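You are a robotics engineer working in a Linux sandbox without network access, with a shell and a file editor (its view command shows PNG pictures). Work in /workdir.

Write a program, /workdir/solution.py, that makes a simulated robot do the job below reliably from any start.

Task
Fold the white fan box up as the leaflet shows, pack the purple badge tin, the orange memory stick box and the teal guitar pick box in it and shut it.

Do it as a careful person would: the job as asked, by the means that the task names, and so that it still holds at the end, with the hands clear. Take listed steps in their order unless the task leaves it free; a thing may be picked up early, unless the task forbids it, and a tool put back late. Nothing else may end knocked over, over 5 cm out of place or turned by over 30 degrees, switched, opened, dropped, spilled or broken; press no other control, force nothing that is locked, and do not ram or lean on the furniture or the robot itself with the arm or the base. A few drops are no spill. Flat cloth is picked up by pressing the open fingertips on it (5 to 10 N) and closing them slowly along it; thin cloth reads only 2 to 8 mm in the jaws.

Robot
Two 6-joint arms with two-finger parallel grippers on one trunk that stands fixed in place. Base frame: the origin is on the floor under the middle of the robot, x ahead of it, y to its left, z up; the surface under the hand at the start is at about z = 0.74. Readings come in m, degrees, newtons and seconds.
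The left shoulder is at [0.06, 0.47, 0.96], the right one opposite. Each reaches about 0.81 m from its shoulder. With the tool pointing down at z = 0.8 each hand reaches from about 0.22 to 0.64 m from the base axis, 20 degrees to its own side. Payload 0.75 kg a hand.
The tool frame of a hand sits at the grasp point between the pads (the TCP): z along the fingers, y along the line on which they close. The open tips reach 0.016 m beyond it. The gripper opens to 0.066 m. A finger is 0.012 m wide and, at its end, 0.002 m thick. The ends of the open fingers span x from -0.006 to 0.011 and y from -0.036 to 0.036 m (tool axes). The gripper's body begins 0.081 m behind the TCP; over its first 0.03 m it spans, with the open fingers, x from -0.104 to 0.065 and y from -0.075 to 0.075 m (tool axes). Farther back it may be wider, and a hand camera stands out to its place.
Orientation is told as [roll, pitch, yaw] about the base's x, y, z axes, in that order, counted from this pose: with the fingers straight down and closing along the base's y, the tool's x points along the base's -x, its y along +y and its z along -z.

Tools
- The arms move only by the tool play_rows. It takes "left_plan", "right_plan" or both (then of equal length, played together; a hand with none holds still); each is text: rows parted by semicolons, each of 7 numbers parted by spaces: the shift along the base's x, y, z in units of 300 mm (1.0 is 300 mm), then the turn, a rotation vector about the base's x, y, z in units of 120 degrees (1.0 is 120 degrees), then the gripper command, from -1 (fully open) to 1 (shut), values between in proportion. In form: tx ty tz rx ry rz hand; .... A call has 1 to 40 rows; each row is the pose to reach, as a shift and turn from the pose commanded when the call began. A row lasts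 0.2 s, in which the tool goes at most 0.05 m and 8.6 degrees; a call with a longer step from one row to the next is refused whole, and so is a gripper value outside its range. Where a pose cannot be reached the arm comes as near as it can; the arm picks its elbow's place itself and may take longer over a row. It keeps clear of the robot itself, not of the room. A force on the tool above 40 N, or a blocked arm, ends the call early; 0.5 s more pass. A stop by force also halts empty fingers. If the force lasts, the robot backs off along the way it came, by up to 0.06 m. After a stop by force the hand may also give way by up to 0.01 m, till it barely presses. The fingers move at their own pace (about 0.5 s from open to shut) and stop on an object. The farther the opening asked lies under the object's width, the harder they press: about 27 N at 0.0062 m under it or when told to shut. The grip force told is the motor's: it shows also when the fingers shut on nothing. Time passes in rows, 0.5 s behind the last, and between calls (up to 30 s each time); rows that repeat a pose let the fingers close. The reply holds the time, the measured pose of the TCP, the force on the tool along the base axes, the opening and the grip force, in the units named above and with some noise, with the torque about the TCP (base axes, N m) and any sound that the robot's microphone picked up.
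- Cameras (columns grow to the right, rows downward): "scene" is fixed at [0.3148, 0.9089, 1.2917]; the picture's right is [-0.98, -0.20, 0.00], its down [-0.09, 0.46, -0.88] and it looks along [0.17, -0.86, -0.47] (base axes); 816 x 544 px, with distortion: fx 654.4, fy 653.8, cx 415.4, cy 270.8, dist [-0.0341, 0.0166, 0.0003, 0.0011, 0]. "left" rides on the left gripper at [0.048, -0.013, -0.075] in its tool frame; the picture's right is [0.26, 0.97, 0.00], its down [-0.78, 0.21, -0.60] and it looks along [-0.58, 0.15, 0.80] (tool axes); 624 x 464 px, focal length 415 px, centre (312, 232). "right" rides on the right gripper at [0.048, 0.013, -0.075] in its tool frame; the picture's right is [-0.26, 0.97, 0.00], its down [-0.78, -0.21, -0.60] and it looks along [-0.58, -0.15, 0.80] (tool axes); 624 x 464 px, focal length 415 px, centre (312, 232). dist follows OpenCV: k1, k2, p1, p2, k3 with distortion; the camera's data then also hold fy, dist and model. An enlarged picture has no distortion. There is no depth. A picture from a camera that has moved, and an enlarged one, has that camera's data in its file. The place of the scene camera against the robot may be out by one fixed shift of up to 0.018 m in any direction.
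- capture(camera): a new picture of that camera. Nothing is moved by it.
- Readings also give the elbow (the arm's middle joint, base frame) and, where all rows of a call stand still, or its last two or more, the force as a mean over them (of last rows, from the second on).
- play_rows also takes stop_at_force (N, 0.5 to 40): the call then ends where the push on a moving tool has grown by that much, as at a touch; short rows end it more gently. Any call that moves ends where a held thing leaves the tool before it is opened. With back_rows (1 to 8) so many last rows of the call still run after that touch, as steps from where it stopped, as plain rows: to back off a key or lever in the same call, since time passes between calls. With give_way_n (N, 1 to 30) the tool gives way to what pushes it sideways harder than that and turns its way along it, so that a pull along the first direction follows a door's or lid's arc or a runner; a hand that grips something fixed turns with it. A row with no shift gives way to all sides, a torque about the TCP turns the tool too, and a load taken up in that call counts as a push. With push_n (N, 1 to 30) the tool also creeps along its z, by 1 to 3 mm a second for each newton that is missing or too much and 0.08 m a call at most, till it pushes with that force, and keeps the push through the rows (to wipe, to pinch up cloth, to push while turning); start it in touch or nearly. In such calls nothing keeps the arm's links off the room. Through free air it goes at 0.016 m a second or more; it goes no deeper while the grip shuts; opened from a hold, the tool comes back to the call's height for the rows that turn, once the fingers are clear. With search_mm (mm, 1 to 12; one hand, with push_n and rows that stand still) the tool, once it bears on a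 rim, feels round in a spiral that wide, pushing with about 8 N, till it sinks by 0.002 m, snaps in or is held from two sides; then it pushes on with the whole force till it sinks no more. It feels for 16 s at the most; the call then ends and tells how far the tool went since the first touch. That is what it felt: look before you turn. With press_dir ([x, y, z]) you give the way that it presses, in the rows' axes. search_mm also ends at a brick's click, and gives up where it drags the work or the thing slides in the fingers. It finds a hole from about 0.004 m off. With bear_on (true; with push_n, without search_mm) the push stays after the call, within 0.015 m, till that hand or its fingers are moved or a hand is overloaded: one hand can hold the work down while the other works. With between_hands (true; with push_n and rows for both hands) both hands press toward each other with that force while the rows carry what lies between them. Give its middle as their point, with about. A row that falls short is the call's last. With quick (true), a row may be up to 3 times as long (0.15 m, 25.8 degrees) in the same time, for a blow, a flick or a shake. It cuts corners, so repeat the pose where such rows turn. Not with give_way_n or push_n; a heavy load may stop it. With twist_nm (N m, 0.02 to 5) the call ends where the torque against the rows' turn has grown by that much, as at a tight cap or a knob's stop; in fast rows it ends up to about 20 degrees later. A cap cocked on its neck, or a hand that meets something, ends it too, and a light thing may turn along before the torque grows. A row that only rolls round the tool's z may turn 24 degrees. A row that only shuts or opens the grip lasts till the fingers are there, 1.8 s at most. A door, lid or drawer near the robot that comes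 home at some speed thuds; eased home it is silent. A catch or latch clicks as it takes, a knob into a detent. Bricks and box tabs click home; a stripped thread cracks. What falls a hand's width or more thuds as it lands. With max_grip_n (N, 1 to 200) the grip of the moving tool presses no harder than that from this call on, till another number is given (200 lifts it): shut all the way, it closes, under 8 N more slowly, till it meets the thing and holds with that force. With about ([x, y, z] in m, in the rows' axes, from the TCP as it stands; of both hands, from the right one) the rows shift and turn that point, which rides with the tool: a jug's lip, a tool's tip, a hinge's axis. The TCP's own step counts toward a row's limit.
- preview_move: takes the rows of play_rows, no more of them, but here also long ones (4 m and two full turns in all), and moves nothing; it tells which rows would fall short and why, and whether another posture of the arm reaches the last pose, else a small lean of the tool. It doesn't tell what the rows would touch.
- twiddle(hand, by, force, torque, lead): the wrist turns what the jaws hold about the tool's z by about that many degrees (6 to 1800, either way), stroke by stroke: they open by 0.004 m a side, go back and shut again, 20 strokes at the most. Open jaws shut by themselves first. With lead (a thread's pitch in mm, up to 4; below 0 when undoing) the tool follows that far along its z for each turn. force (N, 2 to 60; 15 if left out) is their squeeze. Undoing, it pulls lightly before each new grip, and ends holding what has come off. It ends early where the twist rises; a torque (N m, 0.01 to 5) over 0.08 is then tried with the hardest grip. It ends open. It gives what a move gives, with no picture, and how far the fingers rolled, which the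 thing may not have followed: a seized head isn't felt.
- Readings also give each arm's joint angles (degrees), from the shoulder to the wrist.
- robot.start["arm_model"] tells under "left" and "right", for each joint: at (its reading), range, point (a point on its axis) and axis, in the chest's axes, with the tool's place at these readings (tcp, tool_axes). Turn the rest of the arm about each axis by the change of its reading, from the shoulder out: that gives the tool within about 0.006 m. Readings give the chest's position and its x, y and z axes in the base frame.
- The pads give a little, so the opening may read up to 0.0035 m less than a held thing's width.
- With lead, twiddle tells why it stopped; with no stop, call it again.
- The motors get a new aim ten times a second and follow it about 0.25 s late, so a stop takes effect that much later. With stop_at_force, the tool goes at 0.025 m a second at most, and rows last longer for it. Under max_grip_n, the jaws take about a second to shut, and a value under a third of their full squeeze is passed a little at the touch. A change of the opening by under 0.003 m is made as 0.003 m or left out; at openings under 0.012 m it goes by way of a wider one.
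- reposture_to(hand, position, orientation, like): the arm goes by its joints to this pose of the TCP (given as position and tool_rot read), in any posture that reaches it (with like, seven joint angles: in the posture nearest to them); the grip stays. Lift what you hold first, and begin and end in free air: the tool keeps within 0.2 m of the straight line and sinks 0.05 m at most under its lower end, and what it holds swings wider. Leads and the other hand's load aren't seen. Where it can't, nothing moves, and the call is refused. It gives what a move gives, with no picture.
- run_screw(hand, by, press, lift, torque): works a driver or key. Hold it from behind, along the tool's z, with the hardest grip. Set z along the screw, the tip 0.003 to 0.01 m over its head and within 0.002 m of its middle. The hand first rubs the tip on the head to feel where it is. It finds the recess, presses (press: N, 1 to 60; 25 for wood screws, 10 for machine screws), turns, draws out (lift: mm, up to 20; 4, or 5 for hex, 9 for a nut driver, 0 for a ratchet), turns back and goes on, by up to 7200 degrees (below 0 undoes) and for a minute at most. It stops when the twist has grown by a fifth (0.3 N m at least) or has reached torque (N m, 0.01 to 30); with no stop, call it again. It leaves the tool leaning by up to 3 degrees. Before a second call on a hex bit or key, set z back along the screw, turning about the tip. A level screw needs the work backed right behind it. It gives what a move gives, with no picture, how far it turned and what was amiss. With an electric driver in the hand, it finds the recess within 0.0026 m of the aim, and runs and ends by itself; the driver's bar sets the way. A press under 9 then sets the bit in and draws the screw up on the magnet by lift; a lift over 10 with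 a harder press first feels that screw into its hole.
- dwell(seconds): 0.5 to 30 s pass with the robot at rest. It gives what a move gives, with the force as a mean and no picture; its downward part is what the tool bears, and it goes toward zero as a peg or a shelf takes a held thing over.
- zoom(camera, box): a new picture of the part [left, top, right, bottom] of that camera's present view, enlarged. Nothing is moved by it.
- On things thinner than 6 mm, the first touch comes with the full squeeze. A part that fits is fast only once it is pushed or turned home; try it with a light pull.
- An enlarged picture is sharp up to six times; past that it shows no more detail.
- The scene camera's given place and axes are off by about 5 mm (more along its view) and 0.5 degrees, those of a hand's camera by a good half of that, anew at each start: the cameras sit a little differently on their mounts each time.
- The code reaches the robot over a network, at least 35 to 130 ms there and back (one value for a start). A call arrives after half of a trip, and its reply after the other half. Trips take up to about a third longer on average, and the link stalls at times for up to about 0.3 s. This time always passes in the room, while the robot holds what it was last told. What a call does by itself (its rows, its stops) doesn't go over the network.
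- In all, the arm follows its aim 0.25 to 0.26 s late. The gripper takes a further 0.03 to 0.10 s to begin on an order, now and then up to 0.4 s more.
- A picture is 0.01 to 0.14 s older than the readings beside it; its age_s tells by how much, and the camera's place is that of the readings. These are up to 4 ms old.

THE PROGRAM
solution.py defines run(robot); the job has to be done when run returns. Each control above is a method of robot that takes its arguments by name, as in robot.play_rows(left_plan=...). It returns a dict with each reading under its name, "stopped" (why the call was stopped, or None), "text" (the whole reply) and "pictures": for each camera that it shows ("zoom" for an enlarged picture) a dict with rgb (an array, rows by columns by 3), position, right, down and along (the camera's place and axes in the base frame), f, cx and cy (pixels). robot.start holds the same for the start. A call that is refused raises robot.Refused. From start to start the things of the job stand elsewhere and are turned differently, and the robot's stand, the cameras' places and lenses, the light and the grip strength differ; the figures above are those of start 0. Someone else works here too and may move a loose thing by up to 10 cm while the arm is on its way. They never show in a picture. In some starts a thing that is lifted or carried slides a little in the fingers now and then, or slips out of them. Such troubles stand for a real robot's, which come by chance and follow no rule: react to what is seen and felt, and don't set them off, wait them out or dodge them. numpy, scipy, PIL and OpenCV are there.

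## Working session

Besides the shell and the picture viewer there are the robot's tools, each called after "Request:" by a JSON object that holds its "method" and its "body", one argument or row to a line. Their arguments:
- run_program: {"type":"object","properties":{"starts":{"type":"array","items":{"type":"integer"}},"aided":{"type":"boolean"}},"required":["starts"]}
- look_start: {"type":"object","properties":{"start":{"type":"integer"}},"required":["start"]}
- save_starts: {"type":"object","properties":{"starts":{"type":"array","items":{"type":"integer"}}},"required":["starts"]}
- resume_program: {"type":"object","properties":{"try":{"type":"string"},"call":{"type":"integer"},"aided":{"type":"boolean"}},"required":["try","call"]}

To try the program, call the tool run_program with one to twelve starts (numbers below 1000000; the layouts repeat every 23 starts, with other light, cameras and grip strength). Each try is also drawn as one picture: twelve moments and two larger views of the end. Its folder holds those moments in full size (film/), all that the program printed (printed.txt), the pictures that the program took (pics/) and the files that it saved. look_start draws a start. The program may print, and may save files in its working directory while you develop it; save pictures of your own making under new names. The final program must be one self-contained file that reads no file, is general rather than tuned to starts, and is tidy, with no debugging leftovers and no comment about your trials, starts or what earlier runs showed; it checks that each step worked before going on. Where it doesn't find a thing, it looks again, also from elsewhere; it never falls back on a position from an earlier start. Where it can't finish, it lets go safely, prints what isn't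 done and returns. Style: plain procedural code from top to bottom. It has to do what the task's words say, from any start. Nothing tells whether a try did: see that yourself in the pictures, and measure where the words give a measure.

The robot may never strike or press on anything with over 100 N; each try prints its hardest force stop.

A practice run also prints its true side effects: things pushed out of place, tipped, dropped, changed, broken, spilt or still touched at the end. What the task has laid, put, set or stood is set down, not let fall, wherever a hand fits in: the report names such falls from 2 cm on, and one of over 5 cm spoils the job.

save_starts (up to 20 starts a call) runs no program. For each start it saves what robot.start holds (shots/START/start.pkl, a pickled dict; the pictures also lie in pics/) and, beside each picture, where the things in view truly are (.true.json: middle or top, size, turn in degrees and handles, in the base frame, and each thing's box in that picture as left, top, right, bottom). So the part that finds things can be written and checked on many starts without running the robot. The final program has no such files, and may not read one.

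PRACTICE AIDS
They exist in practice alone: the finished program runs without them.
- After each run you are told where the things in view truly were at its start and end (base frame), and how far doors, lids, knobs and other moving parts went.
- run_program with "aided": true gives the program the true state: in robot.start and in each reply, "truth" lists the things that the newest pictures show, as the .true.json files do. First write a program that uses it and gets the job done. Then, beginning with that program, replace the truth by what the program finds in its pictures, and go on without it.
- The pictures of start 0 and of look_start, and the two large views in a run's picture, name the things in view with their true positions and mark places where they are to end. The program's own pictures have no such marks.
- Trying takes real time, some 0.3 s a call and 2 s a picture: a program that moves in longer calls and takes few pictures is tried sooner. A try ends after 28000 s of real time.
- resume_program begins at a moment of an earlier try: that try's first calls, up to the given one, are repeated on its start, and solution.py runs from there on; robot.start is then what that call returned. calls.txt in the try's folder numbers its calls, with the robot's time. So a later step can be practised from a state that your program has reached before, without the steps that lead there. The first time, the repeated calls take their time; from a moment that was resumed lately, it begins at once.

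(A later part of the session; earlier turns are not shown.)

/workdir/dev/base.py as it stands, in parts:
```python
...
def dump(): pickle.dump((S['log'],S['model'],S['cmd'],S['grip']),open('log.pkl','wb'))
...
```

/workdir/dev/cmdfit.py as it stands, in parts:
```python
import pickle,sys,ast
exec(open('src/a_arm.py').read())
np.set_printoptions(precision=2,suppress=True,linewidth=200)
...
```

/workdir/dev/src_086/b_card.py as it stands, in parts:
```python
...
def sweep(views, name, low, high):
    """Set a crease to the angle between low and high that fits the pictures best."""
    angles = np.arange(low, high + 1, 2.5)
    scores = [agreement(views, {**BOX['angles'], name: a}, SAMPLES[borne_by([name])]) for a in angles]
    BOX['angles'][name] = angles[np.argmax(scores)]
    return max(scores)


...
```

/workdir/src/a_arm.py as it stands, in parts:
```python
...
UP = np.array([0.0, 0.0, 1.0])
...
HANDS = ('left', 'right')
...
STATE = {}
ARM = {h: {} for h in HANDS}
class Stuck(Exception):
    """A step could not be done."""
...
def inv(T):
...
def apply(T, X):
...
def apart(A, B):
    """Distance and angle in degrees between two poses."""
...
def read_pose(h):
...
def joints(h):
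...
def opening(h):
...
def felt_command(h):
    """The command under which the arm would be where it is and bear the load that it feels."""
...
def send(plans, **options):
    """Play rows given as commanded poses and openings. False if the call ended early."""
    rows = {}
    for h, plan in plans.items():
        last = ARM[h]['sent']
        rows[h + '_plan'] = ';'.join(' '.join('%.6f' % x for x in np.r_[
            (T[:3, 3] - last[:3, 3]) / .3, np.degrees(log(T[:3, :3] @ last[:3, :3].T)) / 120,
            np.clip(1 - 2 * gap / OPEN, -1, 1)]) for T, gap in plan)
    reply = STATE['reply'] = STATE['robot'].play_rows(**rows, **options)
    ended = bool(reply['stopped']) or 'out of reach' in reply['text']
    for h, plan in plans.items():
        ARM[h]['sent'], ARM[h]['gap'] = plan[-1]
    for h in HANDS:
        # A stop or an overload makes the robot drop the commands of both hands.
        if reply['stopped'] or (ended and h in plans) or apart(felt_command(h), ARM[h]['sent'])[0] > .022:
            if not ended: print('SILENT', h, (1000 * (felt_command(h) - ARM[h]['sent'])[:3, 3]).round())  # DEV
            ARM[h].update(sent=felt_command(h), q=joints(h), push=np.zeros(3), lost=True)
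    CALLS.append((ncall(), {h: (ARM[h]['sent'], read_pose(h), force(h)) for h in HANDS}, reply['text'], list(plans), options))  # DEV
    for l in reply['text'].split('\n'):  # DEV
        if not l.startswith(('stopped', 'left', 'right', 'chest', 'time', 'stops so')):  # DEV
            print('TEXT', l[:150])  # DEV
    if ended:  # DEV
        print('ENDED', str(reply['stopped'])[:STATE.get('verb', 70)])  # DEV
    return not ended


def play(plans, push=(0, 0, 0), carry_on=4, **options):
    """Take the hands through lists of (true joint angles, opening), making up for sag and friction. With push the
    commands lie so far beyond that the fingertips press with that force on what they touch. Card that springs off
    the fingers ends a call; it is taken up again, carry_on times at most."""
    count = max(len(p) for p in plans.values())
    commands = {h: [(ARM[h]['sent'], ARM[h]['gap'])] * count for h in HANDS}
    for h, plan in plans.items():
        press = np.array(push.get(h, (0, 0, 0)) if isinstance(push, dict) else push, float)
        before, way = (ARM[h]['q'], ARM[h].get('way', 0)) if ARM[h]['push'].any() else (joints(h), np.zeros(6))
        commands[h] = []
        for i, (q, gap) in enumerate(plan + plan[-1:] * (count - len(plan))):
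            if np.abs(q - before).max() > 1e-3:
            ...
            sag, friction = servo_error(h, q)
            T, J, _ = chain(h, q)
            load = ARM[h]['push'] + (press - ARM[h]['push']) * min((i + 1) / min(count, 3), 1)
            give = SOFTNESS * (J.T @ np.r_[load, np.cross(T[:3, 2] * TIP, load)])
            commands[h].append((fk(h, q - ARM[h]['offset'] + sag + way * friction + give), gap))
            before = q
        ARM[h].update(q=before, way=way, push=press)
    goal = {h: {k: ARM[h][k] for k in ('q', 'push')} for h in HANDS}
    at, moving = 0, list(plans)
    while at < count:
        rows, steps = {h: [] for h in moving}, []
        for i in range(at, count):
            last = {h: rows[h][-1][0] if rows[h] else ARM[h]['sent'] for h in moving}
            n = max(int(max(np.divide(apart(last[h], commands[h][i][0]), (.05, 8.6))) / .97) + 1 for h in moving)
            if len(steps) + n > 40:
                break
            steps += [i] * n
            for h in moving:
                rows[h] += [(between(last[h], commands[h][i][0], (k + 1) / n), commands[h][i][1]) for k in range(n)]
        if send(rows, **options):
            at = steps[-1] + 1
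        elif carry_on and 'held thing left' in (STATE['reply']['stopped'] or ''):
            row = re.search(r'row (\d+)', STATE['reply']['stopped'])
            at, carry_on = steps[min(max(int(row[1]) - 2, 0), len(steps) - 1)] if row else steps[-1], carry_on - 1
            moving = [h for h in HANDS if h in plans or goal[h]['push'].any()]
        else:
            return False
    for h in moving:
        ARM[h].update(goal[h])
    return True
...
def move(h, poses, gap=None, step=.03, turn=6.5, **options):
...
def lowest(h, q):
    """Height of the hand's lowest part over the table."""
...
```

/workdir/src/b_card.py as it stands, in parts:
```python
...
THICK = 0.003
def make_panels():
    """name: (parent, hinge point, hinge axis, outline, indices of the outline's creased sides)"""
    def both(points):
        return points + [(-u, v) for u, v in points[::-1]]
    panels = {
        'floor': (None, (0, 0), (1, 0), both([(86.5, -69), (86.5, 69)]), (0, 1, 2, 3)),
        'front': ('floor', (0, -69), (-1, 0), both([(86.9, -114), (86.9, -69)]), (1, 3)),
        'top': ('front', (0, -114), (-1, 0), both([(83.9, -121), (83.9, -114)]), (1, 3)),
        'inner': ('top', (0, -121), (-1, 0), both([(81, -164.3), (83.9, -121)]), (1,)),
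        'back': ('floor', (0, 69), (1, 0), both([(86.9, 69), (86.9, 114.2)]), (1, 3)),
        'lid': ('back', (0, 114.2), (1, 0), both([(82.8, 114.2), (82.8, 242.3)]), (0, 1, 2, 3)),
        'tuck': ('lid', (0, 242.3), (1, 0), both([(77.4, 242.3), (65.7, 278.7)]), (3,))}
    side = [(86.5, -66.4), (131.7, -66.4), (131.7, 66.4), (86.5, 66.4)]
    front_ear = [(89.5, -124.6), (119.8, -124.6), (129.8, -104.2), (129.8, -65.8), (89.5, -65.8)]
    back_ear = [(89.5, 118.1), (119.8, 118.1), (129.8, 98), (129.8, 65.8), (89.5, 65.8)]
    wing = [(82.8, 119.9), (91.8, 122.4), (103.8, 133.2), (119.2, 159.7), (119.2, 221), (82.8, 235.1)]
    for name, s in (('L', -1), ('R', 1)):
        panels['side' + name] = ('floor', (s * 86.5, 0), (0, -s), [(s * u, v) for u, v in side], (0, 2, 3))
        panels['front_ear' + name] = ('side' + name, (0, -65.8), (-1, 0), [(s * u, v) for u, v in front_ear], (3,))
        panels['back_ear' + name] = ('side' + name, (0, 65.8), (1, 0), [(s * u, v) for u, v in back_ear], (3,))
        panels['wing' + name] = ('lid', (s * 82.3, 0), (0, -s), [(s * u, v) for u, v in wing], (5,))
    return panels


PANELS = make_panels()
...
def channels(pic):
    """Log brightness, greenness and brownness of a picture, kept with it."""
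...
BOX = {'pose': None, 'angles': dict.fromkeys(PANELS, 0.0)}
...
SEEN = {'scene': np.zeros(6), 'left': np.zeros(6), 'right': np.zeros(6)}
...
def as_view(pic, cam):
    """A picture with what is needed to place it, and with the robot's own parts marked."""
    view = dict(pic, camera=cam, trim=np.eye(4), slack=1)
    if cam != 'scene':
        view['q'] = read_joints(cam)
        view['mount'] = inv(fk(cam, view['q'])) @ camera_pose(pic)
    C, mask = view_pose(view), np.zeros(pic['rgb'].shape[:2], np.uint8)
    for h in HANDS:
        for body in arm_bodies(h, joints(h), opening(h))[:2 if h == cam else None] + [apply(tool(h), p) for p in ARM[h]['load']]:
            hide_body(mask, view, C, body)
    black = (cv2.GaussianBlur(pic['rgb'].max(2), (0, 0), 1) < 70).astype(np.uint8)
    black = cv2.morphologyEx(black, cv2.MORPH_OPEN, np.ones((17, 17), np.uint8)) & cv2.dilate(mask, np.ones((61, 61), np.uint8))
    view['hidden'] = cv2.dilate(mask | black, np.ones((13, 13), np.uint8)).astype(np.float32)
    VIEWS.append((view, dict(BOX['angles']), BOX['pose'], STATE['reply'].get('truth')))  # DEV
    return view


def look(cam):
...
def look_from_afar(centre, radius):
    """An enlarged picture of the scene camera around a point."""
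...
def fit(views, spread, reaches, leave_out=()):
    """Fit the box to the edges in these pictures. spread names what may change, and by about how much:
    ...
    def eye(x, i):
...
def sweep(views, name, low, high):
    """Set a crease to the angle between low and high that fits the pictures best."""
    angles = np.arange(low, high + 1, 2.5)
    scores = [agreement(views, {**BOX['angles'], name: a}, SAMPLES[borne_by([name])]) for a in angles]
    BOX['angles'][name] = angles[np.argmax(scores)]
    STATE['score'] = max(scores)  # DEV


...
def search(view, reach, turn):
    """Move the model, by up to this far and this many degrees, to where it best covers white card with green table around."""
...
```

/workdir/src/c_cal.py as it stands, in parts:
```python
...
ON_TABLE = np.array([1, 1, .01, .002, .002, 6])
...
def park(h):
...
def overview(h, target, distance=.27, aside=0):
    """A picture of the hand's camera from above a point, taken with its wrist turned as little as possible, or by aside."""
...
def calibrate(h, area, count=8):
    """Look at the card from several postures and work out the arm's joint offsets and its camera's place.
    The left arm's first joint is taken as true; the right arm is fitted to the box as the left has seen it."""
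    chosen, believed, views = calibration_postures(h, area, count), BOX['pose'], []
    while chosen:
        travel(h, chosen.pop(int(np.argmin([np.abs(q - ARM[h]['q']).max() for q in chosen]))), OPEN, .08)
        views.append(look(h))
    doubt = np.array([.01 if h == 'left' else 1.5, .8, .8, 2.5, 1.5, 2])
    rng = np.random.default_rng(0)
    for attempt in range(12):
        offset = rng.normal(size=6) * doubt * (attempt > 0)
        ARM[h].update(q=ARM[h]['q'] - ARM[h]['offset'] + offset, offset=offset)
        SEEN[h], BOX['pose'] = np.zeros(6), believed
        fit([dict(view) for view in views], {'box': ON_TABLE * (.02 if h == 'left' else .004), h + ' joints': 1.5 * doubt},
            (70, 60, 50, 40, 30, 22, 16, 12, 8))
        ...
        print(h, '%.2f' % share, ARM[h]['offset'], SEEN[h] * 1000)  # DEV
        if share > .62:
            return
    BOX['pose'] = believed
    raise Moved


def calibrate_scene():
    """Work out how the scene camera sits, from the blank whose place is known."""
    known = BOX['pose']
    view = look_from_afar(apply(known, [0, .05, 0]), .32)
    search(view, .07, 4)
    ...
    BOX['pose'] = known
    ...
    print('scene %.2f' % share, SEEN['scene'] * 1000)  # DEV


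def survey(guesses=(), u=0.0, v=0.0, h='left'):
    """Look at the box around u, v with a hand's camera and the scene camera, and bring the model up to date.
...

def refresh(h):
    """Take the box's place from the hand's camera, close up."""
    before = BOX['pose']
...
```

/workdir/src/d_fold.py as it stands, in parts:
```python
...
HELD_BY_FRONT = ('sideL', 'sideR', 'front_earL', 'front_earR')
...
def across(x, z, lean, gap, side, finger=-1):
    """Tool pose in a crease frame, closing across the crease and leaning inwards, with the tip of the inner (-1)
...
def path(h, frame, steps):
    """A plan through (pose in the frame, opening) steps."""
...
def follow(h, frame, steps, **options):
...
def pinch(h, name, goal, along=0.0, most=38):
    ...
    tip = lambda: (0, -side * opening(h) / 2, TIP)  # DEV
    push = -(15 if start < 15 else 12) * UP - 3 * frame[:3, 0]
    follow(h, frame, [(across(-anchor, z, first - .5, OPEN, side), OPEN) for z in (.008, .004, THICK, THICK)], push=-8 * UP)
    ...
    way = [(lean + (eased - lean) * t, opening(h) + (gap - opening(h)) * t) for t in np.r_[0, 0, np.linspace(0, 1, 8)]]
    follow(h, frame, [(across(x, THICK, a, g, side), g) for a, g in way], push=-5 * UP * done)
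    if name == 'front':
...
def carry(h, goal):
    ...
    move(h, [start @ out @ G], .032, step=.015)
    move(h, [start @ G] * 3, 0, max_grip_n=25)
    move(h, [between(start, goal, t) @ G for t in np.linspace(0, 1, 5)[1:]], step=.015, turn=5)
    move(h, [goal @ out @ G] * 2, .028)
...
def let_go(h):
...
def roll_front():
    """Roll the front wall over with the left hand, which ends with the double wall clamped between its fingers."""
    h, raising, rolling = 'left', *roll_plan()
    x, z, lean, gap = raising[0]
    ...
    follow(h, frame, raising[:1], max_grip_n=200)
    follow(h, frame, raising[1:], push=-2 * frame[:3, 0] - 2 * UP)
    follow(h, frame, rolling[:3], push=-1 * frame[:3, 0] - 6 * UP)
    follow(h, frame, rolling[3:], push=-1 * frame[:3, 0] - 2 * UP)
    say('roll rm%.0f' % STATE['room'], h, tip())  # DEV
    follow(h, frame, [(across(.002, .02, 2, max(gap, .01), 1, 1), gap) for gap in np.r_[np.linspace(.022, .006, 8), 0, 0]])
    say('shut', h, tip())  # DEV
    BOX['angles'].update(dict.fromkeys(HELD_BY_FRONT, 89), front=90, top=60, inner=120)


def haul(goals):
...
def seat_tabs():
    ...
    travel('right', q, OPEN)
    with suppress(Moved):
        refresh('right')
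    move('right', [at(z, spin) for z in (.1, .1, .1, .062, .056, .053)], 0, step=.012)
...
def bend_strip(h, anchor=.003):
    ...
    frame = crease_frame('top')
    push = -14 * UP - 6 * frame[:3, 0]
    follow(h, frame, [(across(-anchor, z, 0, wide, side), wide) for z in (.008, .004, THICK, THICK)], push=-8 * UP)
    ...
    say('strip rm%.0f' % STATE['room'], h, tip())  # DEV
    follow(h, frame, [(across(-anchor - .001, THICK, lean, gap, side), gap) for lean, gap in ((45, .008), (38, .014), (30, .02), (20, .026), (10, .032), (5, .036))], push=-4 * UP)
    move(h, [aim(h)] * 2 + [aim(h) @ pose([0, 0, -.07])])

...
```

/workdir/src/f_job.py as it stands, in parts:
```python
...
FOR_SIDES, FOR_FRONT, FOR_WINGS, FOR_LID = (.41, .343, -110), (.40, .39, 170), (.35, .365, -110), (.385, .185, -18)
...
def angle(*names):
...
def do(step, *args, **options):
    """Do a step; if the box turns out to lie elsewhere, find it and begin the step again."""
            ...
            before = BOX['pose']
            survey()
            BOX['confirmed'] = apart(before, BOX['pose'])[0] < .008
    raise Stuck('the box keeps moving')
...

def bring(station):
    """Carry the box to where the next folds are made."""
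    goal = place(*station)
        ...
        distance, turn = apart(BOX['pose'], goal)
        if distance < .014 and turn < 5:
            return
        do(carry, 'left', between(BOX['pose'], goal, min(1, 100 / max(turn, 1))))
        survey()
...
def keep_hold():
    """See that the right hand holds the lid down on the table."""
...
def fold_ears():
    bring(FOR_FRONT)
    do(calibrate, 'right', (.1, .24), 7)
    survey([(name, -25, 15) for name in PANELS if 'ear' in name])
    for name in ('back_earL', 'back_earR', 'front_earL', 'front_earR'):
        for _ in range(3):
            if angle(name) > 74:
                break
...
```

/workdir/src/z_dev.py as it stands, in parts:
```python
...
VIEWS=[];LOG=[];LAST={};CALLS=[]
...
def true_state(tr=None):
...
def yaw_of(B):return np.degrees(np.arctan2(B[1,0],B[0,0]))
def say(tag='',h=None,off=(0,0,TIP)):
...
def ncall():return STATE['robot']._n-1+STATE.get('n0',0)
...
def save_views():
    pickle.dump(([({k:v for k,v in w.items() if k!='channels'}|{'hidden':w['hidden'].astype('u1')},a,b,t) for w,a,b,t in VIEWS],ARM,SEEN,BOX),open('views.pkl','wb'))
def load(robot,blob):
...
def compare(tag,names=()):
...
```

View /workdir/dev/v.png

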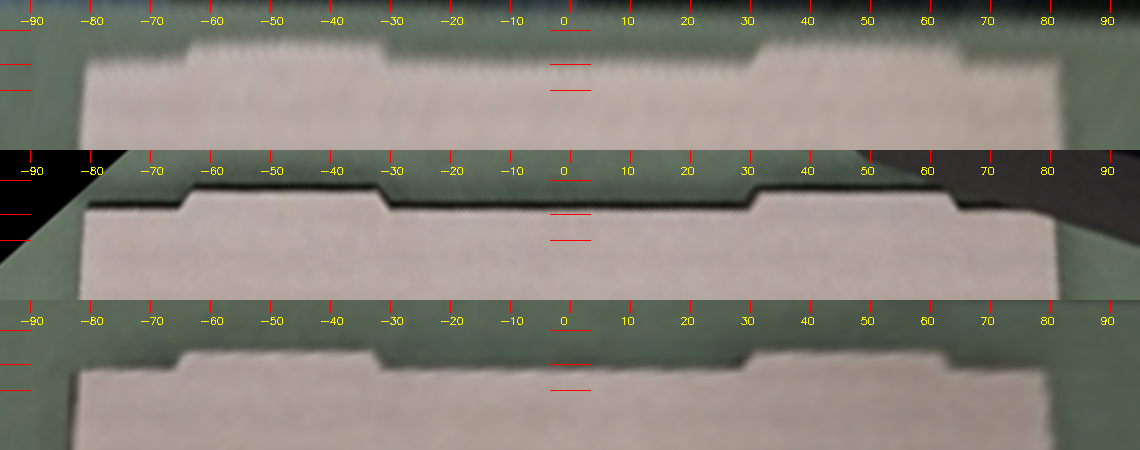

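```bash
cd /workdir && cp -r src dev/src_090 && python3 - <<'E'
def sub(p,*pairs):
    s=open(p).read()
    for a,b in pairs:
        assert s.count(a)==1,(p,a,s.count(a))
        s=s.replace(a,b)
    open(p,'w').write(s)
sub('src/a_arm.py',
('''        # A stop or an overload makes the robot drop the commands of both hands.
        if reply['stopped'] or (ended and h in plans) or apart(felt_command(h), ARM[h]['sent'])[0] > .022:
''','''        # A stop makes the robot drop the commands of both hands; so does an overload, which shows only in the lost push.
        sent, felt, here = ARM[h]['sent'], felt_command(h), read_pose(h)
        slack = apart(felt, sent)[0] > .018 and apart(felt, here)[0] < .5 * apart(sent, here)[0] and ARM[h]['push'].any()
        if reply['stopped'] or (ended and h in plans) or slack:
'''),
("ARM[h].update(sent=felt_command(h), q=joints(h), push=np.zeros(3), lost=True)","ARM[h].update(sent=felt, q=joints(h), push=np.zeros(3), lost=True)"),
("def play(plans, push=(0, 0, 0), carry_on=4, **options):","def play(plans, push=(0, 0, 0), despite='held thing left', **options):"),
('''Card that springs off
    the fingers ends a call; it is taken up again, carry_on times at most."""''','''After the kind of stop
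    named in despite, such as that for card which springs off the fingers, the plan is taken up again, four times at most."""'''),
("at, moving = 0, list(plans)","at, moving, carry_on = 0, list(plans), 4"),
("elif carry_on and 'held thing left' in (STATE['reply']['stopped'] or ''):","elif carry_on and re.search(despite, STATE['reply']['stopped'] or ''):"),
)
sub('src/b_card.py',
("    wing = [(82.8","    tab = [(30, -164.3), (32, -167.3), (63, -167.3), (65, -164.3)]\n    wing = [(82.8"),
("[(s * u, v) for u, v in wing], (5,))\n","[(s * u, v) for u, v in wing], (5,))\n        panels['tab' + name] = ('inner', (0, -164.3), (-1, 0), [(s * u, v) for u, v in tab], (3,))\n"),
("    VIEWS.append((view, dict(BOX['angles']), BOX['pose'], STATE['reply'].get('truth')))  # DEV","    keep_view(view)  # DEV"),
('''    """Set a crease to the angle between low and high that fits the pictures best."""''','''    """Set a crease to the angle between low and high that fits the pictures best. Returns how well it fits."""'''),
("    STATE['score'] = max(scores)  # DEV\n","    return max(scores)\n"),
)
s=open('src/c_cal.py').read()
a=s.index("def survey(")
s=s[:a]+'''def match(views, searched, turn, leave_out):
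    """Fit the box's place to the pictures, if need be after searching one of them, without changing the model.
    Returns the share of the edges found, the model and the trimmed pictures."""
    before, views = dict(BOX), [dict(view) for view in views]
    if searched is not None:
        search(views[searched], .14, turn)
    fit(views, {'box': ON_TABLE * .008}, (14, 10, 6), leave_out)
    share, expected = fit(views, {'box': ON_TABLE * .004, **bent_creases(leave_out)}, (5, 4, 2.5, 1.5), leave_out)
    after = dict(BOX)
    BOX.update(before)
    return share * min(expected / 60, 1), after, views


def bent_creases(but):
    return {name: 1.5 for name, angle in BOX['angles'].items() if angle and name not in but}


def sight(target, leave_out, aside):
    """Find the box's place with the left hand's camera and the scene camera. Returns their pictures."""
    misses = 0
    for _ in range(6):
        centre = apply(BOX['pose'], target)
        views = [dict(overview('left', centre, .27 + .04 * misses, aside + 70 * (misses > 1)), slack=2),
                 dict(look_from_afar(centre, .36 if misses else .24), slack=5)]
        for view in views:
            channels(view)
        matches = [match(views, None, 0, leave_out)]
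        if matches[0][0] < .72 or apart(matches[0][1]['pose'], BOX['pose'])[0] > .006:
            matches += [match(views, i, 180 if misses else 48, leave_out) for i in (0, 1)]
        share, model, views = max(matches, key=lambda m: m[0])
        print('  mt', *['%.2f/%.0f' % (m[0], 1000 * apart(m[1]['pose'], BOX['pose'])[0]) for m in matches], end='')  # DEV
        if share > .5:
            BOX.update(model)
            if np.linalg.norm(apply(BOX['pose'], target) - centre) < .04:
                return views
        else:
            print(' LOST')  # DEV
            misses += 1
    raise Stuck('the box was lost from sight')


def survey(guesses=(), u=0.0, v=0.0):
    """Look at the box around u, v and bring the model up to date. guesses lists the creases that may have changed, each with
    its least and greatest angle. One that is not found there is sought more widely, from another side too."""
    names, views = [name for name, _, _ in guesses], []
    for aside, wider in ((0, 0), (70, 25)):
        views += sight([u, v, .02], names, aside)
        scores = [sweep(views, name, low - wider, high + wider / 2) for name, low, high in guesses]
        if min(scores, default=99) > 10:
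            break
    share, _ = fit(views, {'box': ON_TABLE * .002, **bent_creases(names), **dict.fromkeys(names, 3)}, (3, 2, 1.5, 1))  # DEV+
    BOX['last survey'] = [(name, BOX['angles'][name] - 20, BOX['angles'][name] + 20) for name in names], u, v
    compare(' sv %.2f %s' % (share, np.round(scores)), names)  # DEV
    return views


def refresh(h, least=.45):
    """Take the box's place from the hand's camera, close up."""
    before = BOX['pose']
    share, expected = fit([look(h)], {'box': ON_TABLE * .004}, (8, 5, 3, 2, 1))
    print('r%.2f/%.0f' % (share, 1000 * apart(before, BOX['pose'])[0]), end=' ')  # DEV
    if share < least and expected > 25:
        BOX['pose'] = before
        if not BOX.get('confirmed'):
            raise Moved


'''
s=s.replace("if share > .62:","if share > .62 - .01 * attempt:")
open('src/c_cal.py','w').write(s)
sub('src/d_fold.py',
("push = -(15 if start < 15 else 12) * UP - 3 * frame[:3, 0]","push = -(15 if start < 15 else 12 if start < 50 else 10) * UP - 3 * frame[:3, 0]"),
("for a, g in way], push=-5 * UP * done)","for a, g in way], push=-4 * UP * done, despite='stopped')"),
("    move(h, [start @ G] * 3, 0, max_grip_n=25)\n","    move(h, [start @ G] * 4, 0, max_grip_n=25)\n    say('wall', h)  # DEV\n"),
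("push = -14 * UP - 6 * frame[:3, 0]","push = -13 * UP - 5 * frame[:3, 0]"),
('''    follow(h, frame, [(across(-anchor - .001, THICK, lean, gap, side), gap) for lean, gap in ((45, .008), (38, .014), (30, .02), (20, .026), (10, .032), (5, .036))], push=-4 * UP)
''','''    easing = (45, .008), (45, .008), (38, .014), (30, .02), (20, .026), (10, .032), (5, .036)
    follow(h, frame, [(across(-anchor - .001, THICK, lean, gap, side), gap) for lean, gap in easing], push=-4 * UP, despite='stopped')
'''),
('''    follow(h, frame, raising[1:], push=-2 * frame[:3, 0] - 2 * UP)
    follow(h, frame, rolling[:3], push=-1 * frame[:3, 0] - 6 * UP)
    follow(h, frame, rolling[3:], push=-1 * frame[:3, 0] - 2 * UP)
    say('roll rm%.0f' % STATE['room'], h, tip())  # DEV
''','''    for steps, inwards, down in ((raising[1:], 2, 2), (rolling[:3], 1, 6), (rolling[3:], 1, 2)):
        done = follow(h, frame, steps, push=-inwards * frame[:3, 0] - down * UP)
        say('roll rm%.0f' % STATE['room'], h, tip())  # DEV
        if not done:
            return False
'''),
("    BOX['angles'].update(dict.fromkeys(HELD_BY_FRONT, 89), front=90, top=60, inner=120)\n","    BOX['angles'].update(dict.fromkeys(HELD_BY_FRONT, 89), front=90, top=60, inner=120)\n    return .005 < opening(h) < .013\n"),
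('''which ends with the double wall clamped between its fingers."""''','''which ends with the double wall clamped between its fingers.
    False if it does not."""'''),
("    with suppress(Moved):\n        refresh('right')","    with suppress(Moved):\n        refresh('right', .3)"),
("    known = BOX['pose']\n    refresh('right')","    known = BOX['pose']\n    refresh('right', .3)"),
)
sub('src/f_job.py',
("            survey()\n            BOX['confirmed']","            survey(*BOX.get('last survey', ()))\n            BOX['confirmed']"),
('''def bring(station):
    """Carry the box to where the next folds are made."""''','''def bring(station, within=.014):
    """Carry the box to where the next folds are made."""'''),
("        if distance < .014 and turn < 5:\n            return\n","        if distance < within and turn < 350 * within:\n            return\n        if ARM['right']['push'].any() or lowest('right', ARM['right']['q']) < .05:\n            let_go('right')\n            park('right')\n"),
('''    do(calibrate, 'right', (.1, .24), 7)
    survey([(name, -25, 15) for name in PANELS if 'ear' in name])
''','''    survey([(name, -25, 15) for name in PANELS if 'ear' in name])
    do(calibrate, 'right', (.1, .24), 7)
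'''),
('''        bring(FOR_FRONT)
        keep_hold()
        do(roll_front)
        seated = False
        if .005 < opening('left') < .013:
''','''        bring(FOR_FRONT, .025)
        keep_hold()
        seated = False
        if do(roll_front):
'''),
("                refresh(h)\n","                refresh(h, .3)\n"),
)
sub('src/z_dev.py',
("    pickle.dump(([({k:v for k,v in w.items() if k!='channels'}|{'hidden':w['hidden'].astype('u1')},a,b,t) for w,a,b,t in VIEWS],ARM,SEEN,BOX),open('views.pkl','wb'))",
"""    pickle.dump((VIEWS,ARM,SEEN,BOX),open('views.pkl','wb'))
def keep_view(w):
    VIEWS.append(({k:v for k,v in w.items() if k not in('channels','rgb')}|{'hidden':cv2.imencode('.png',w['hidden'].astype('u1'))[1],'call':(ncall(),STATE['robot']._n-1),'seen':dict(SEEN)},dict(BOX['angles']),BOX['pose'],STATE['reply'].get('truth')))"""))
E
cat > dev/lib.py <<'E'
import glob,sys,json,os
exec(''.join(open(f).read() for f in sorted(glob.glob('/workdir/src/*.py'))))
class Lazy(dict):
    def __missing__(s,k):
        if k=='rgb':s[k]=cv2.imread(s['file'])[...,::-1].copy()
        elif k=='hidden':s[k]=cv2.imdecode(s['hid'],0).astype('f4')
        else:raise KeyError(k)
        return s[k]
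def full(w):
    w=Lazy(w);w['rgb'];w['hidden'];return dict(w)
def load_views(run):
    p=glob.glob('/workdir/runs/%s_*/views.pkl'%run)[0] if '/' not in run else run
    v,a,s,b=pickle.load(open(p,'rb'))
    for h in HANDS:ARM[h].update(a[h])
    SEEN.update(s);BOX.update(b);out=[]
    for w,*rest in v:
        w=Lazy(w)
        if 'call' in w:
            w['hid']=w.pop('hidden')
            w['file']=next(f for f in [os.path.dirname(p)+'/pics/%03d_%s.png'%(n,'zoom' if w['camera']=='scene' else w['camera']) for n in w['call']] if os.path.exists(f))
        else:w['hidden']=w['hidden'].astype('f4')
        out.append((w,*rest))
    return out
E
grep -n "def calibration_postures" -A3 src/c_cal.py | head -3; cat > dev/t1.py <<'E'
exec(open('/workdir/dev/lib.py').read())
import time
for run,i,names in (('090_start3',-14,['sideR']),('090_start2',-19,['top']),('090_start3',-4,[])):
    V=load_views('runs/%s/views.pkl'%run)
    (v0,a,b,t),(v1,_,_,_)=V[i],V[i+1];BOX.update(pose=b,angles=a);STATE['reply']={'truth':V[i+2][3] or t}
    views=[dict(full(v0),slack=2,trim=np.eye(4)),dict(full(v1),slack=5,trim=np.eye(4))]
    for s,turn in ((None,0),(0,48),(1,48),(1,180)):
        t0=time.time();sh,m,vs=match(views,s,turn,names);B=true_state()[0];e=inv(B)@m['pose']
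        print(run,s,turn,'%.2f'%sh,(e[:2,3]*1000).round(),'%.1f'%yaw_of(e),'%.1fs'%(time.time()-t0))
E
python3 dev/t1.py
```

```text
50:def calibration_postures(h, area, count):
51-    """Very different postures in which the hand's camera sees this stretch of the blank."""
52-    rng = np.random.default_rng(1)
090_start3 None 0 0.54 [33. -6.] 0.5 0.3s
090_start3 0 48 0.59 [ 6. 10.] -2.6 0.7s
090_start3 1 48 0.15 [-46.   9.] -18.3 0.7s
090_start3 1 180 0.15 [-46.   9.] -18.3 1.7s
090_start2 None 0 0.70 [ 6. -1.] -0.1 0.3s
090_start2 0 48 0.88 [ 6. 10.] -0.1 0.7s
090_start2 1 48 0.90 [6. 9.] -0.1 0.7s
090_start2 1 180 0.90 [6. 9.] -0.1 1.7s
090_start3 None 0 0.01 [-17. -61.] -78.1 0.4s
090_start3 0 48 0.10 [-71.  47.] -34.5 0.8s
090_start3 1 48 0.04 [-117.   60.] -43.9 0.8s
090_start3 1 180 0.04 [-117.   60.] -43.9 1.8s
```

```bash
cd /workdir; wc -l src/*.py dev/*.py | tail -40; ls runs | tail -15
```

```text
     5 dev/e16.py
     8 dev/e17.py
    17 dev/e18.py
     4 dev/e19.py
    19 dev/e2.py
     9 dev/e20.py
     5 dev/e21.py
    20 dev/e3.py
    16 dev/e4.py
    18 dev/e5.py
    21 dev/e6.py
     7 dev/e7.py
     8 dev/e8.py
     7 dev/e9.py
    10 dev/final.py
    19 dev/fr.py
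    14 dev/fr2.py
    23 dev/lib.py
    19 dev/lint.py
     2 dev/m1.py
     3 dev/m2.py
     8 dev/m3.py
    14 dev/m4.py
    14 dev/mont.py
   101 dev/old_fold.py
   250 dev/old_fold2.py
     9 dev/ov.py
    11 dev/rect.py
    14 dev/t.py
     9 dev/t1.py
     3 dev/t10.py
    14 dev/t2.py
    18 dev/t3.py
    14 dev/t4.py
    16 dev/t5.py
     4 dev/t6.py
     9 dev/t7.py
    22 dev/t8.py
    29 dev/t9.py
  3721 total
086_start0
087_start1
087_start2
087_start3
087_start4
088_start0
089_start3
090_start10
090_start2
090_start3
090_start5
090_start6
090_start7
090_start8
090_start9
```

```bash
cd /workdir; cat src/a_arm.py
```

```text
import re
from contextlib import suppress

import numpy as np
import cv2
from scipy.optimize import least_squares
from scipy.spatial.transform import Rotation

UP = np.array([0.0, 0.0, 1.0])
DOWN = np.diag([-1.0, 1.0, -1.0])
HANDS = ('left', 'right')
TABLE = 0.74
OPEN = 0.066
TIP = 0.016
JOINTS = [0, 1, 3, 4, 5, 6]
SOFTNESS = np.array([.9, .26, .25, 1.0, .9, 4.0])  # degrees that each joint gives under 1 N m
FELT_SOFTNESS = np.array([.65, .28, .21, .73, .25, 2.3])  # the same, under 1 N m of the force reading
STATE = {}
ARM = {h: {} for h in HANDS}


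class Stuck(Exception):
    """A step could not be done."""


class Moved(Exception):
    """A thing is not where it was last seen."""


# ---------------------------------------------------------------- poses

def sin(deg):
    return np.sin(np.radians(deg))


def cos(deg):
    return np.cos(np.radians(deg))


def unit(v):
    return np.asarray(v, float) / np.linalg.norm(v)


def exp(w):
    return cv2.Rodrigues(np.asarray(w, float))[0]


def log(R):
    return Rotation.from_matrix(R).as_rotvec()


def rot(axis, deg):
    return exp(unit(axis) * np.radians(deg))


def pose(p=(0, 0, 0), R=np.eye(3)):
    T = np.eye(4)
    T[:3, :3], T[:3, 3] = R, p
    return T


def inv(T):
    return pose(-T[:3, :3].T @ T[:3, 3], T[:3, :3].T)


def apply(T, X):
    return np.asarray(X, float) @ T[:3, :3].T + T[:3, 3]


def turn_about(point, axis, deg):
    R = rot(axis, deg)
    return pose(np.asarray(point, float) - R @ point, R)


def between(A, B, t):
    return pose(A[:3, 3] + (B[:3, 3] - A[:3, 3]) * t, exp(log(B[:3, :3] @ A[:3, :3].T) * t) @ A[:3, :3])


def apart(A, B):
    """Distance and angle in degrees between two poses."""
    return np.linalg.norm(A[:3, 3] - B[:3, 3]), np.degrees(np.linalg.norm(log(A[:3, :3] @ B[:3, :3].T)))


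def axes(z, y):
    """Tool orientation with the fingers along z, closing along y."""
    z = unit(z)
    y = unit(np.asarray(y, float) - z * np.dot(y, z))
    return np.column_stack([np.cross(y, z), y, z])


# ---------------------------------------------------------------- arms

def chain(h, q):
    """Tool pose, Jacobian and joint places for joint angles q."""
    m = ARM[h]
    T, turns, points = m['chest'], [], []
    for axis, point, angle in zip(m['axis'], m['point'], q - m['at']):
        turns.append(T[:3, :3] @ axis)
        points.append(T[:3, :3] @ point + T[:3, 3])
        R = exp(axis * np.radians(angle))
        T = T @ pose(point - R @ point, R)
    T = T @ m['tool']
    turns, points = np.array(turns), np.array(points)
    return T, np.vstack([np.cross(turns, T[:3, 3] - points).T, turns.T]), points


def fk(h, q):
    return chain(h, q)[0]


def ik(h, T, q):
    """Joint angles near q for tool pose T, or None."""
    q = np.array(q, float)
    for _ in range(40):
        F, J, _ = chain(h, q)
        e = np.r_[T[:3, 3] - F[:3, 3], cv2.Rodrigues(T[:3, :3] @ F[:3, :3].T)[0].ravel()]
        if np.abs(e).max() < 2e-5:
            return q
        d = np.degrees(np.linalg.solve(J.T @ J + 1e-6 * np.eye(6), J.T @ e))
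        q += d * min(1, 25 / np.abs(d).max())
    return None


def joint_room(h, q):
    """Degrees left to the nearest joint limit or singular posture; below 0 if q is not usable."""
    if q is None:
        return -99.0
    low, high = ARM[h]['range'].T
    return min((q - low - 6).min(), (high - 6 - q).min(), q[2] - 22, 158 - q[2], abs(q[4]) - 8)


def postures(h, T):
    """The usable elbow-up joint angles for tool pose T."""
    found = []
    wrist = T[:3, 3] - .2 * T[:3, 2] - shoulder(h)
    if not .12 < np.linalg.norm(wrist) < .59:
        return found
    waist = heading(wrist) * ARM[h]['axis'][0][2]
    for roll in (-90, 90):
        q = ik(h, T, [waist, 25, 90, 0, 60, roll])
        if q is not None:
            break
    if q is not None:
        for flip in (q, q * [1, 1, 1, 1, -1, 1] + [0, 0, 0, 180, 0, 180]):
            flip = (flip + 180) % 360 - 180
            if joint_room(h, flip) > 0:
                found.append(flip)
    return found


def weight_torque(h, q):
    T, J, points = chain(h, q)
    masses = ((1, .8, (points[1] + points[2]) / 2), (2, .6, (points[2] + points[4]) / 2), (4, .9, points[4] + .08 * T[:3, 2]),
              (5, .1, points[4] + .09 * T[:3, 2] - .07 * T[:3, 0]))
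    return np.array([sum(np.cross(c - points[j], -9.81 * m * UP) @ J[3:, j] for k, m, c in masses if k >= j) for j in range(6)])


def servo_error(h, q):
    """Per joint, in degrees: how far it sags under the arm's weight, and how far friction makes it trail."""
    g = weight_torque(h, q)
    return g * [0, -.11, -.11, .3, -.15, -4], np.array([.18, .27 + .07 * abs(g[1]), .38, .18, .22, .15])


def read_pose(h):
    r = STATE['reply']
    return pose(r[h + '_position'], Rotation.from_euler('xyz', r[h + '_tool_rot'], degrees=True).as_matrix() @ DOWN)


def read_joints(h):
    q = np.array(STATE['reply'][h + '_joint angles'])[JOINTS]
    fine = ik(h, read_pose(h), q)
    return q if fine is None or np.abs(fine - q).max() > .5 else fine


def joints(h):
    return read_joints(h) + ARM[h]['offset']


def tool(h):
    return fk(h, joints(h))


def aim(h):
    return fk(h, ARM[h]['q'])


def force(h):
    return np.array(STATE['reply'].get(h + '_mean force', STATE['reply'][h + '_ft_force']))


def opening(h):
    return STATE['reply'][h + '_finger_gap']


def felt_command(h):
    """The command under which the arm would be where it is and bear the load that it feels."""
    q, reply = read_joints(h), STATE['reply']
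    torques = chain(h, q)[1].T @ np.r_[reply[h + '_ft_force'], reply[h + '_wrist_torque']]
    return fk(h, q + servo_error(h, q)[0] - FELT_SOFTNESS * torques)


def set_up(robot):
    start = robot.start
    STATE.update(robot=robot, reply=start, scene=start['pictures']['scene'])
    for h in HANDS:
        m = start['arm_model'][h]
        ARM[h].update({k: np.array(m[k], float)[JOINTS] for k in ('at', 'range', 'point', 'axis')})
        ARM[h].update(chest=pose(start['chest position'], np.array(start['chest axes']).T), offset=np.zeros(6), gap=OPEN,
                      tool=pose(m['tcp'], exp(log(np.array(m['tool_axes']).T))), push=np.zeros(3), load=[])
        ARM[h]['axis'] /= np.linalg.norm(ARM[h]['axis'], axis=1)[:, None]
        ARM[h]['q'] = read_joints(h)
        ARM[h]['sent'] = felt_command(h)


def send(plans, **options):
    """Play rows given as commanded poses and openings. False if the call ended early."""
    rows = {}
    for h, plan in plans.items():
        last = ARM[h]['sent']
        rows[h + '_plan'] = ';'.join(' '.join('%.6f' % x for x in np.r_[
            (T[:3, 3] - last[:3, 3]) / .3, np.degrees(log(T[:3, :3] @ last[:3, :3].T)) / 120,
            np.clip(1 - 2 * gap / OPEN, -1, 1)]) for T, gap in plan)
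    reply = STATE['reply'] = STATE['robot'].play_rows(**rows, **options)
    ended = bool(reply['stopped']) or 'out of reach' in reply['text']
    for h, plan in plans.items():
        ARM[h]['sent'], ARM[h]['gap'] = plan[-1]
    for h in HANDS:
        # A stop makes the robot drop the commands of both hands; so does an overload, which shows only in the lost push.
        sent, felt, here = ARM[h]['sent'], felt_command(h), read_pose(h)
        slack = apart(felt, sent)[0] > .018 and apart(felt, here)[0] < .5 * apart(sent, here)[0] and ARM[h]['push'].any()
        if reply['stopped'] or (ended and h in plans) or slack:
            if not ended: print('SILENT', h, (1000 * (felt_command(h) - ARM[h]['sent'])[:3, 3]).round())  # DEV
            ARM[h].update(sent=felt, q=joints(h), push=np.zeros(3), lost=True)
    CALLS.append((ncall(), {h: (ARM[h]['sent'], read_pose(h), force(h)) for h in HANDS}, reply['text'], list(plans), options))  # DEV
    for l in reply['text'].split('\n'):  # DEV
        if not l.startswith(('stopped', 'left', 'right', 'chest', 'time', 'stops so')):  # DEV
            print('TEXT', l[:150])  # DEV
    if ended:  # DEV
        print('ENDED', str(reply['stopped'])[:STATE.get('verb', 70)])  # DEV
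    return not ended


def play(plans, push=(0, 0, 0), despite='held thing left', **options):
    """Take the hands through lists of (true joint angles, opening), making up for sag and friction. With push the
    commands lie so far beyond that the fingertips press with that force on what they touch. After the kind of stop
    named in despite, such as that for card which springs off the fingers, the plan is taken up again, four times at most."""
    count = max(len(p) for p in plans.values())
    commands = {h: [(ARM[h]['sent'], ARM[h]['gap'])] * count for h in HANDS}
    for h, plan in plans.items():
        press = np.array(push.get(h, (0, 0, 0)) if isinstance(push, dict) else push, float)
        before, way = (ARM[h]['q'], ARM[h].get('way', 0)) if ARM[h]['push'].any() else (joints(h), np.zeros(6))
        commands[h] = []
        for i, (q, gap) in enumerate(plan + plan[-1:] * (count - len(plan))):
            if np.abs(q - before).max() > 1e-3:
                way = np.clip((q - before) / .06, -1, 1)
            sag, friction = servo_error(h, q)
            T, J, _ = chain(h, q)
            load = ARM[h]['push'] + (press - ARM[h]['push']) * min((i + 1) / min(count, 3), 1)
            give = SOFTNESS * (J.T @ np.r_[load, np.cross(T[:3, 2] * TIP, load)])
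            commands[h].append((fk(h, q - ARM[h]['offset'] + sag + way * friction + give), gap))
            before = q
        ARM[h].update(q=before, way=way, push=press)
    goal = {h: {k: ARM[h][k] for k in ('q', 'push')} for h in HANDS}
    at, moving, carry_on = 0, list(plans), 4
    while at < count:
        rows, steps = {h: [] for h in moving}, []
        for i in range(at, count):
            last = {h: rows[h][-1][0] if rows[h] else ARM[h]['sent'] for h in moving}
            n = max(int(max(np.divide(apart(last[h], commands[h][i][0]), (.05, 8.6))) / .97) + 1 for h in moving)
            if len(steps) + n > 40:
                break
            steps += [i] * n
            for h in moving:
                rows[h] += [(between(last[h], commands[h][i][0], (k + 1) / n), commands[h][i][1]) for k in range(n)]
        if send(rows, **options):
            at = steps[-1] + 1
        elif carry_on and re.search(despite, STATE['reply']['stopped'] or ''):
            row = re.search(r'row (\d+)', STATE['reply']['stopped'])
            at, carry_on = steps[min(max(int(row[1]) - 2, 0), len(steps) - 1)] if row else steps[-1], carry_on - 1
            moving = [h for h in HANDS if h in plans or goal[h]['push'].any()]
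        else:
            return False
    for h in moving:
        ARM[h].update(goal[h])
    return True


def line(h, poses, gap=None, step=.03, turn=6.5, start=None):
    """A plan along straight lines through these tool poses."""
    q = ARM[h]['q'] if start is None else start
    A, plan = fk(h, q), []
    for B in poses:
        n = int(max(np.divide(apart(A, B), (step, turn))) + .999) or 1
        for i in range(n):
            q = ik(h, between(A, B, (i + 1) / n), q)
            if joint_room(h, q) < -4:
                raise Stuck('the %s arm does not reach' % h)
            plan.append((q, ARM[h]['gap'] if gap is None else gap))
        A = B
    return plan


def swing(h, goal, gap=None, start=None):
    """A plan straight through joint space."""
    q = ARM[h]['q'] if start is None else start
    way = [fk(h, q + (goal - q) * t) for t in np.linspace(0, 1, 9)]
    n = int(8 * max(max(np.divide(apart(A, B), (.04, 8))) for A, B in zip(way, way[1:]))) + 1
    return [(q + (goal - q) * (i + 1) / n, ARM[h]['gap'] if gap is None else gap) for i in range(n)]


def move(h, poses, gap=None, step=.03, turn=6.5, **options):
    return play({h: line(h, poses, gap, step, turn)}, **options)


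def grip(h, gap, **options):
    return send({h: [(ARM[h]['sent'], gap)]}, **options)


def settle(h, tolerance=.0007, tries=3):
    """Nudge the command until the hand is where it is meant to be."""
    for _ in range(tries):
        off = ARM[h]['q'] - joints(h)
        if np.linalg.norm(apply(aim(h), TIP * UP) - apply(tool(h), TIP * UP)) < tolerance and np.abs(off).max() < .6:
            return
        sag, friction = servo_error(h, ARM[h]['q'])
        rest = read_joints(h) + sag
        lead = ik(h, ARM[h]['sent'], rest) - rest
        way = np.sign(off) * (np.abs(off) > .04)
        lead = np.where(way == 0, lead, way * np.maximum(way * lead, .85 * friction) + off)
        send({h: [(fk(h, rest + lead), ARM[h]['gap'])]})


def resync(h):
    """Make the commanded pose known again by giving it outright, in free air."""
    T = felt_command(h)
    turn = Rotation.from_matrix(T[:3, :3] @ DOWN).as_euler('xyz', degrees=True)
    STATE['reply'] = STATE['robot'].reposture_to(hand=h, position=T[:3, 3].tolist(), orientation=turn.tolist(),
                                                 like=STATE['reply'][h + '_joint angles'])
    ARM[h].update(sent=T, q=joints(h), lost=False)


def shoulder(h):
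    return apply(ARM[h]['chest'], ARM[h]['point'][1])


def heading(v):
    return np.degrees(np.arctan2(v[1], v[0]))


def lifted(T, height):
    return pose(height * UP) @ T


def lowest(h, q):
    """Height of the hand's lowest part over the table."""
    return np.vstack(arm_bodies(h, q, ARM[h]['gap'])[:6])[:, 2].min() - TABLE


def room_along(h, q, poses):
    """The least joint room on the way through these poses, less something for wide swings of the wrist."""
    try:
        way = np.array([q] + [p for p, _ in line(h, poses, step=.04, turn=10, start=q)])
    except Stuck:
        return -99.0
    return min(min(joint_room(h, p) for p in way), 25) - max(np.abs(np.diff(way, axis=0)).max(initial=0) - 20, 0)


def choose(h, options):
    """Of several lists of poses, the one that the arm follows best: its index and first joint angles."""
    rated = [(room_along(h, q, poses[1:]), -np.abs(q - ARM[h]['q']).max(), i, q)
             for i, poses in enumerate(options) for q in postures(h, poses[0])]
    if not rated or max(r[0] for r in rated) < -3:
        raise Stuck('the %s arm does not reach' % h)
    STATE['room'] = max(rated, key=lambda r: r[0] + r[1] / 30)[0]  # DEV
    return max(rated, key=lambda r: r[0] + r[1] / 30)[2:]


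def way_over(h, goal, clear):
    """Joint angles above the hand and above the goal, between which the hand stays this high over the table."""
    for extra in (0, .04, .08, .12, .16, .2):
        ends = [ik(h, lifted(fk(h, q), max(clear + extra - lowest(h, q), 0)), q) for q in (ARM[h]['q'], goal)]
        if ends[0] is not None and ends[1] is not None and min(
                lowest(h, ends[0] + (ends[1] - ends[0]) * t) for t in np.linspace(0, 1, 12)) > clear - .015:
            return ends
    raise Stuck('the %s arm finds no way' % h)


def travel(h, goal, gap=None, clear=.1):
    """Go to these joint angles over the top of the work, and check that the hand has arrived."""
    clear = max(clear, model_points(SAMPLES, BOX['angles'])[:, 2].max() + .025)
    for higher in (0, .02, .05):
        here, there = way_over(h, goal, clear + higher)
        plan = line(h, [fk(h, here)], step=.04) + swing(h, there, gap, here)
        if ARM[h].get('lost'):
            if not play({h: plan}):
                continue
            resync(h)
            plan = []
        arrived = play({h: plan + line(h, [fk(h, goal)], gap, start=there)})
        LOG.append((h, ARM[h]['q'], joints(h), ARM[h]['way']))  # DEV
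        if arrived and apart(tool(h), aim(h))[0] < .013:
            return
        print('NOT THERE', h, '%.0f' % (1000 * apart(tool(h), aim(h))[0]))  # DEV
        ARM[h]['lost'] = True
    raise Stuck('the %s arm is blocked' % h)
```

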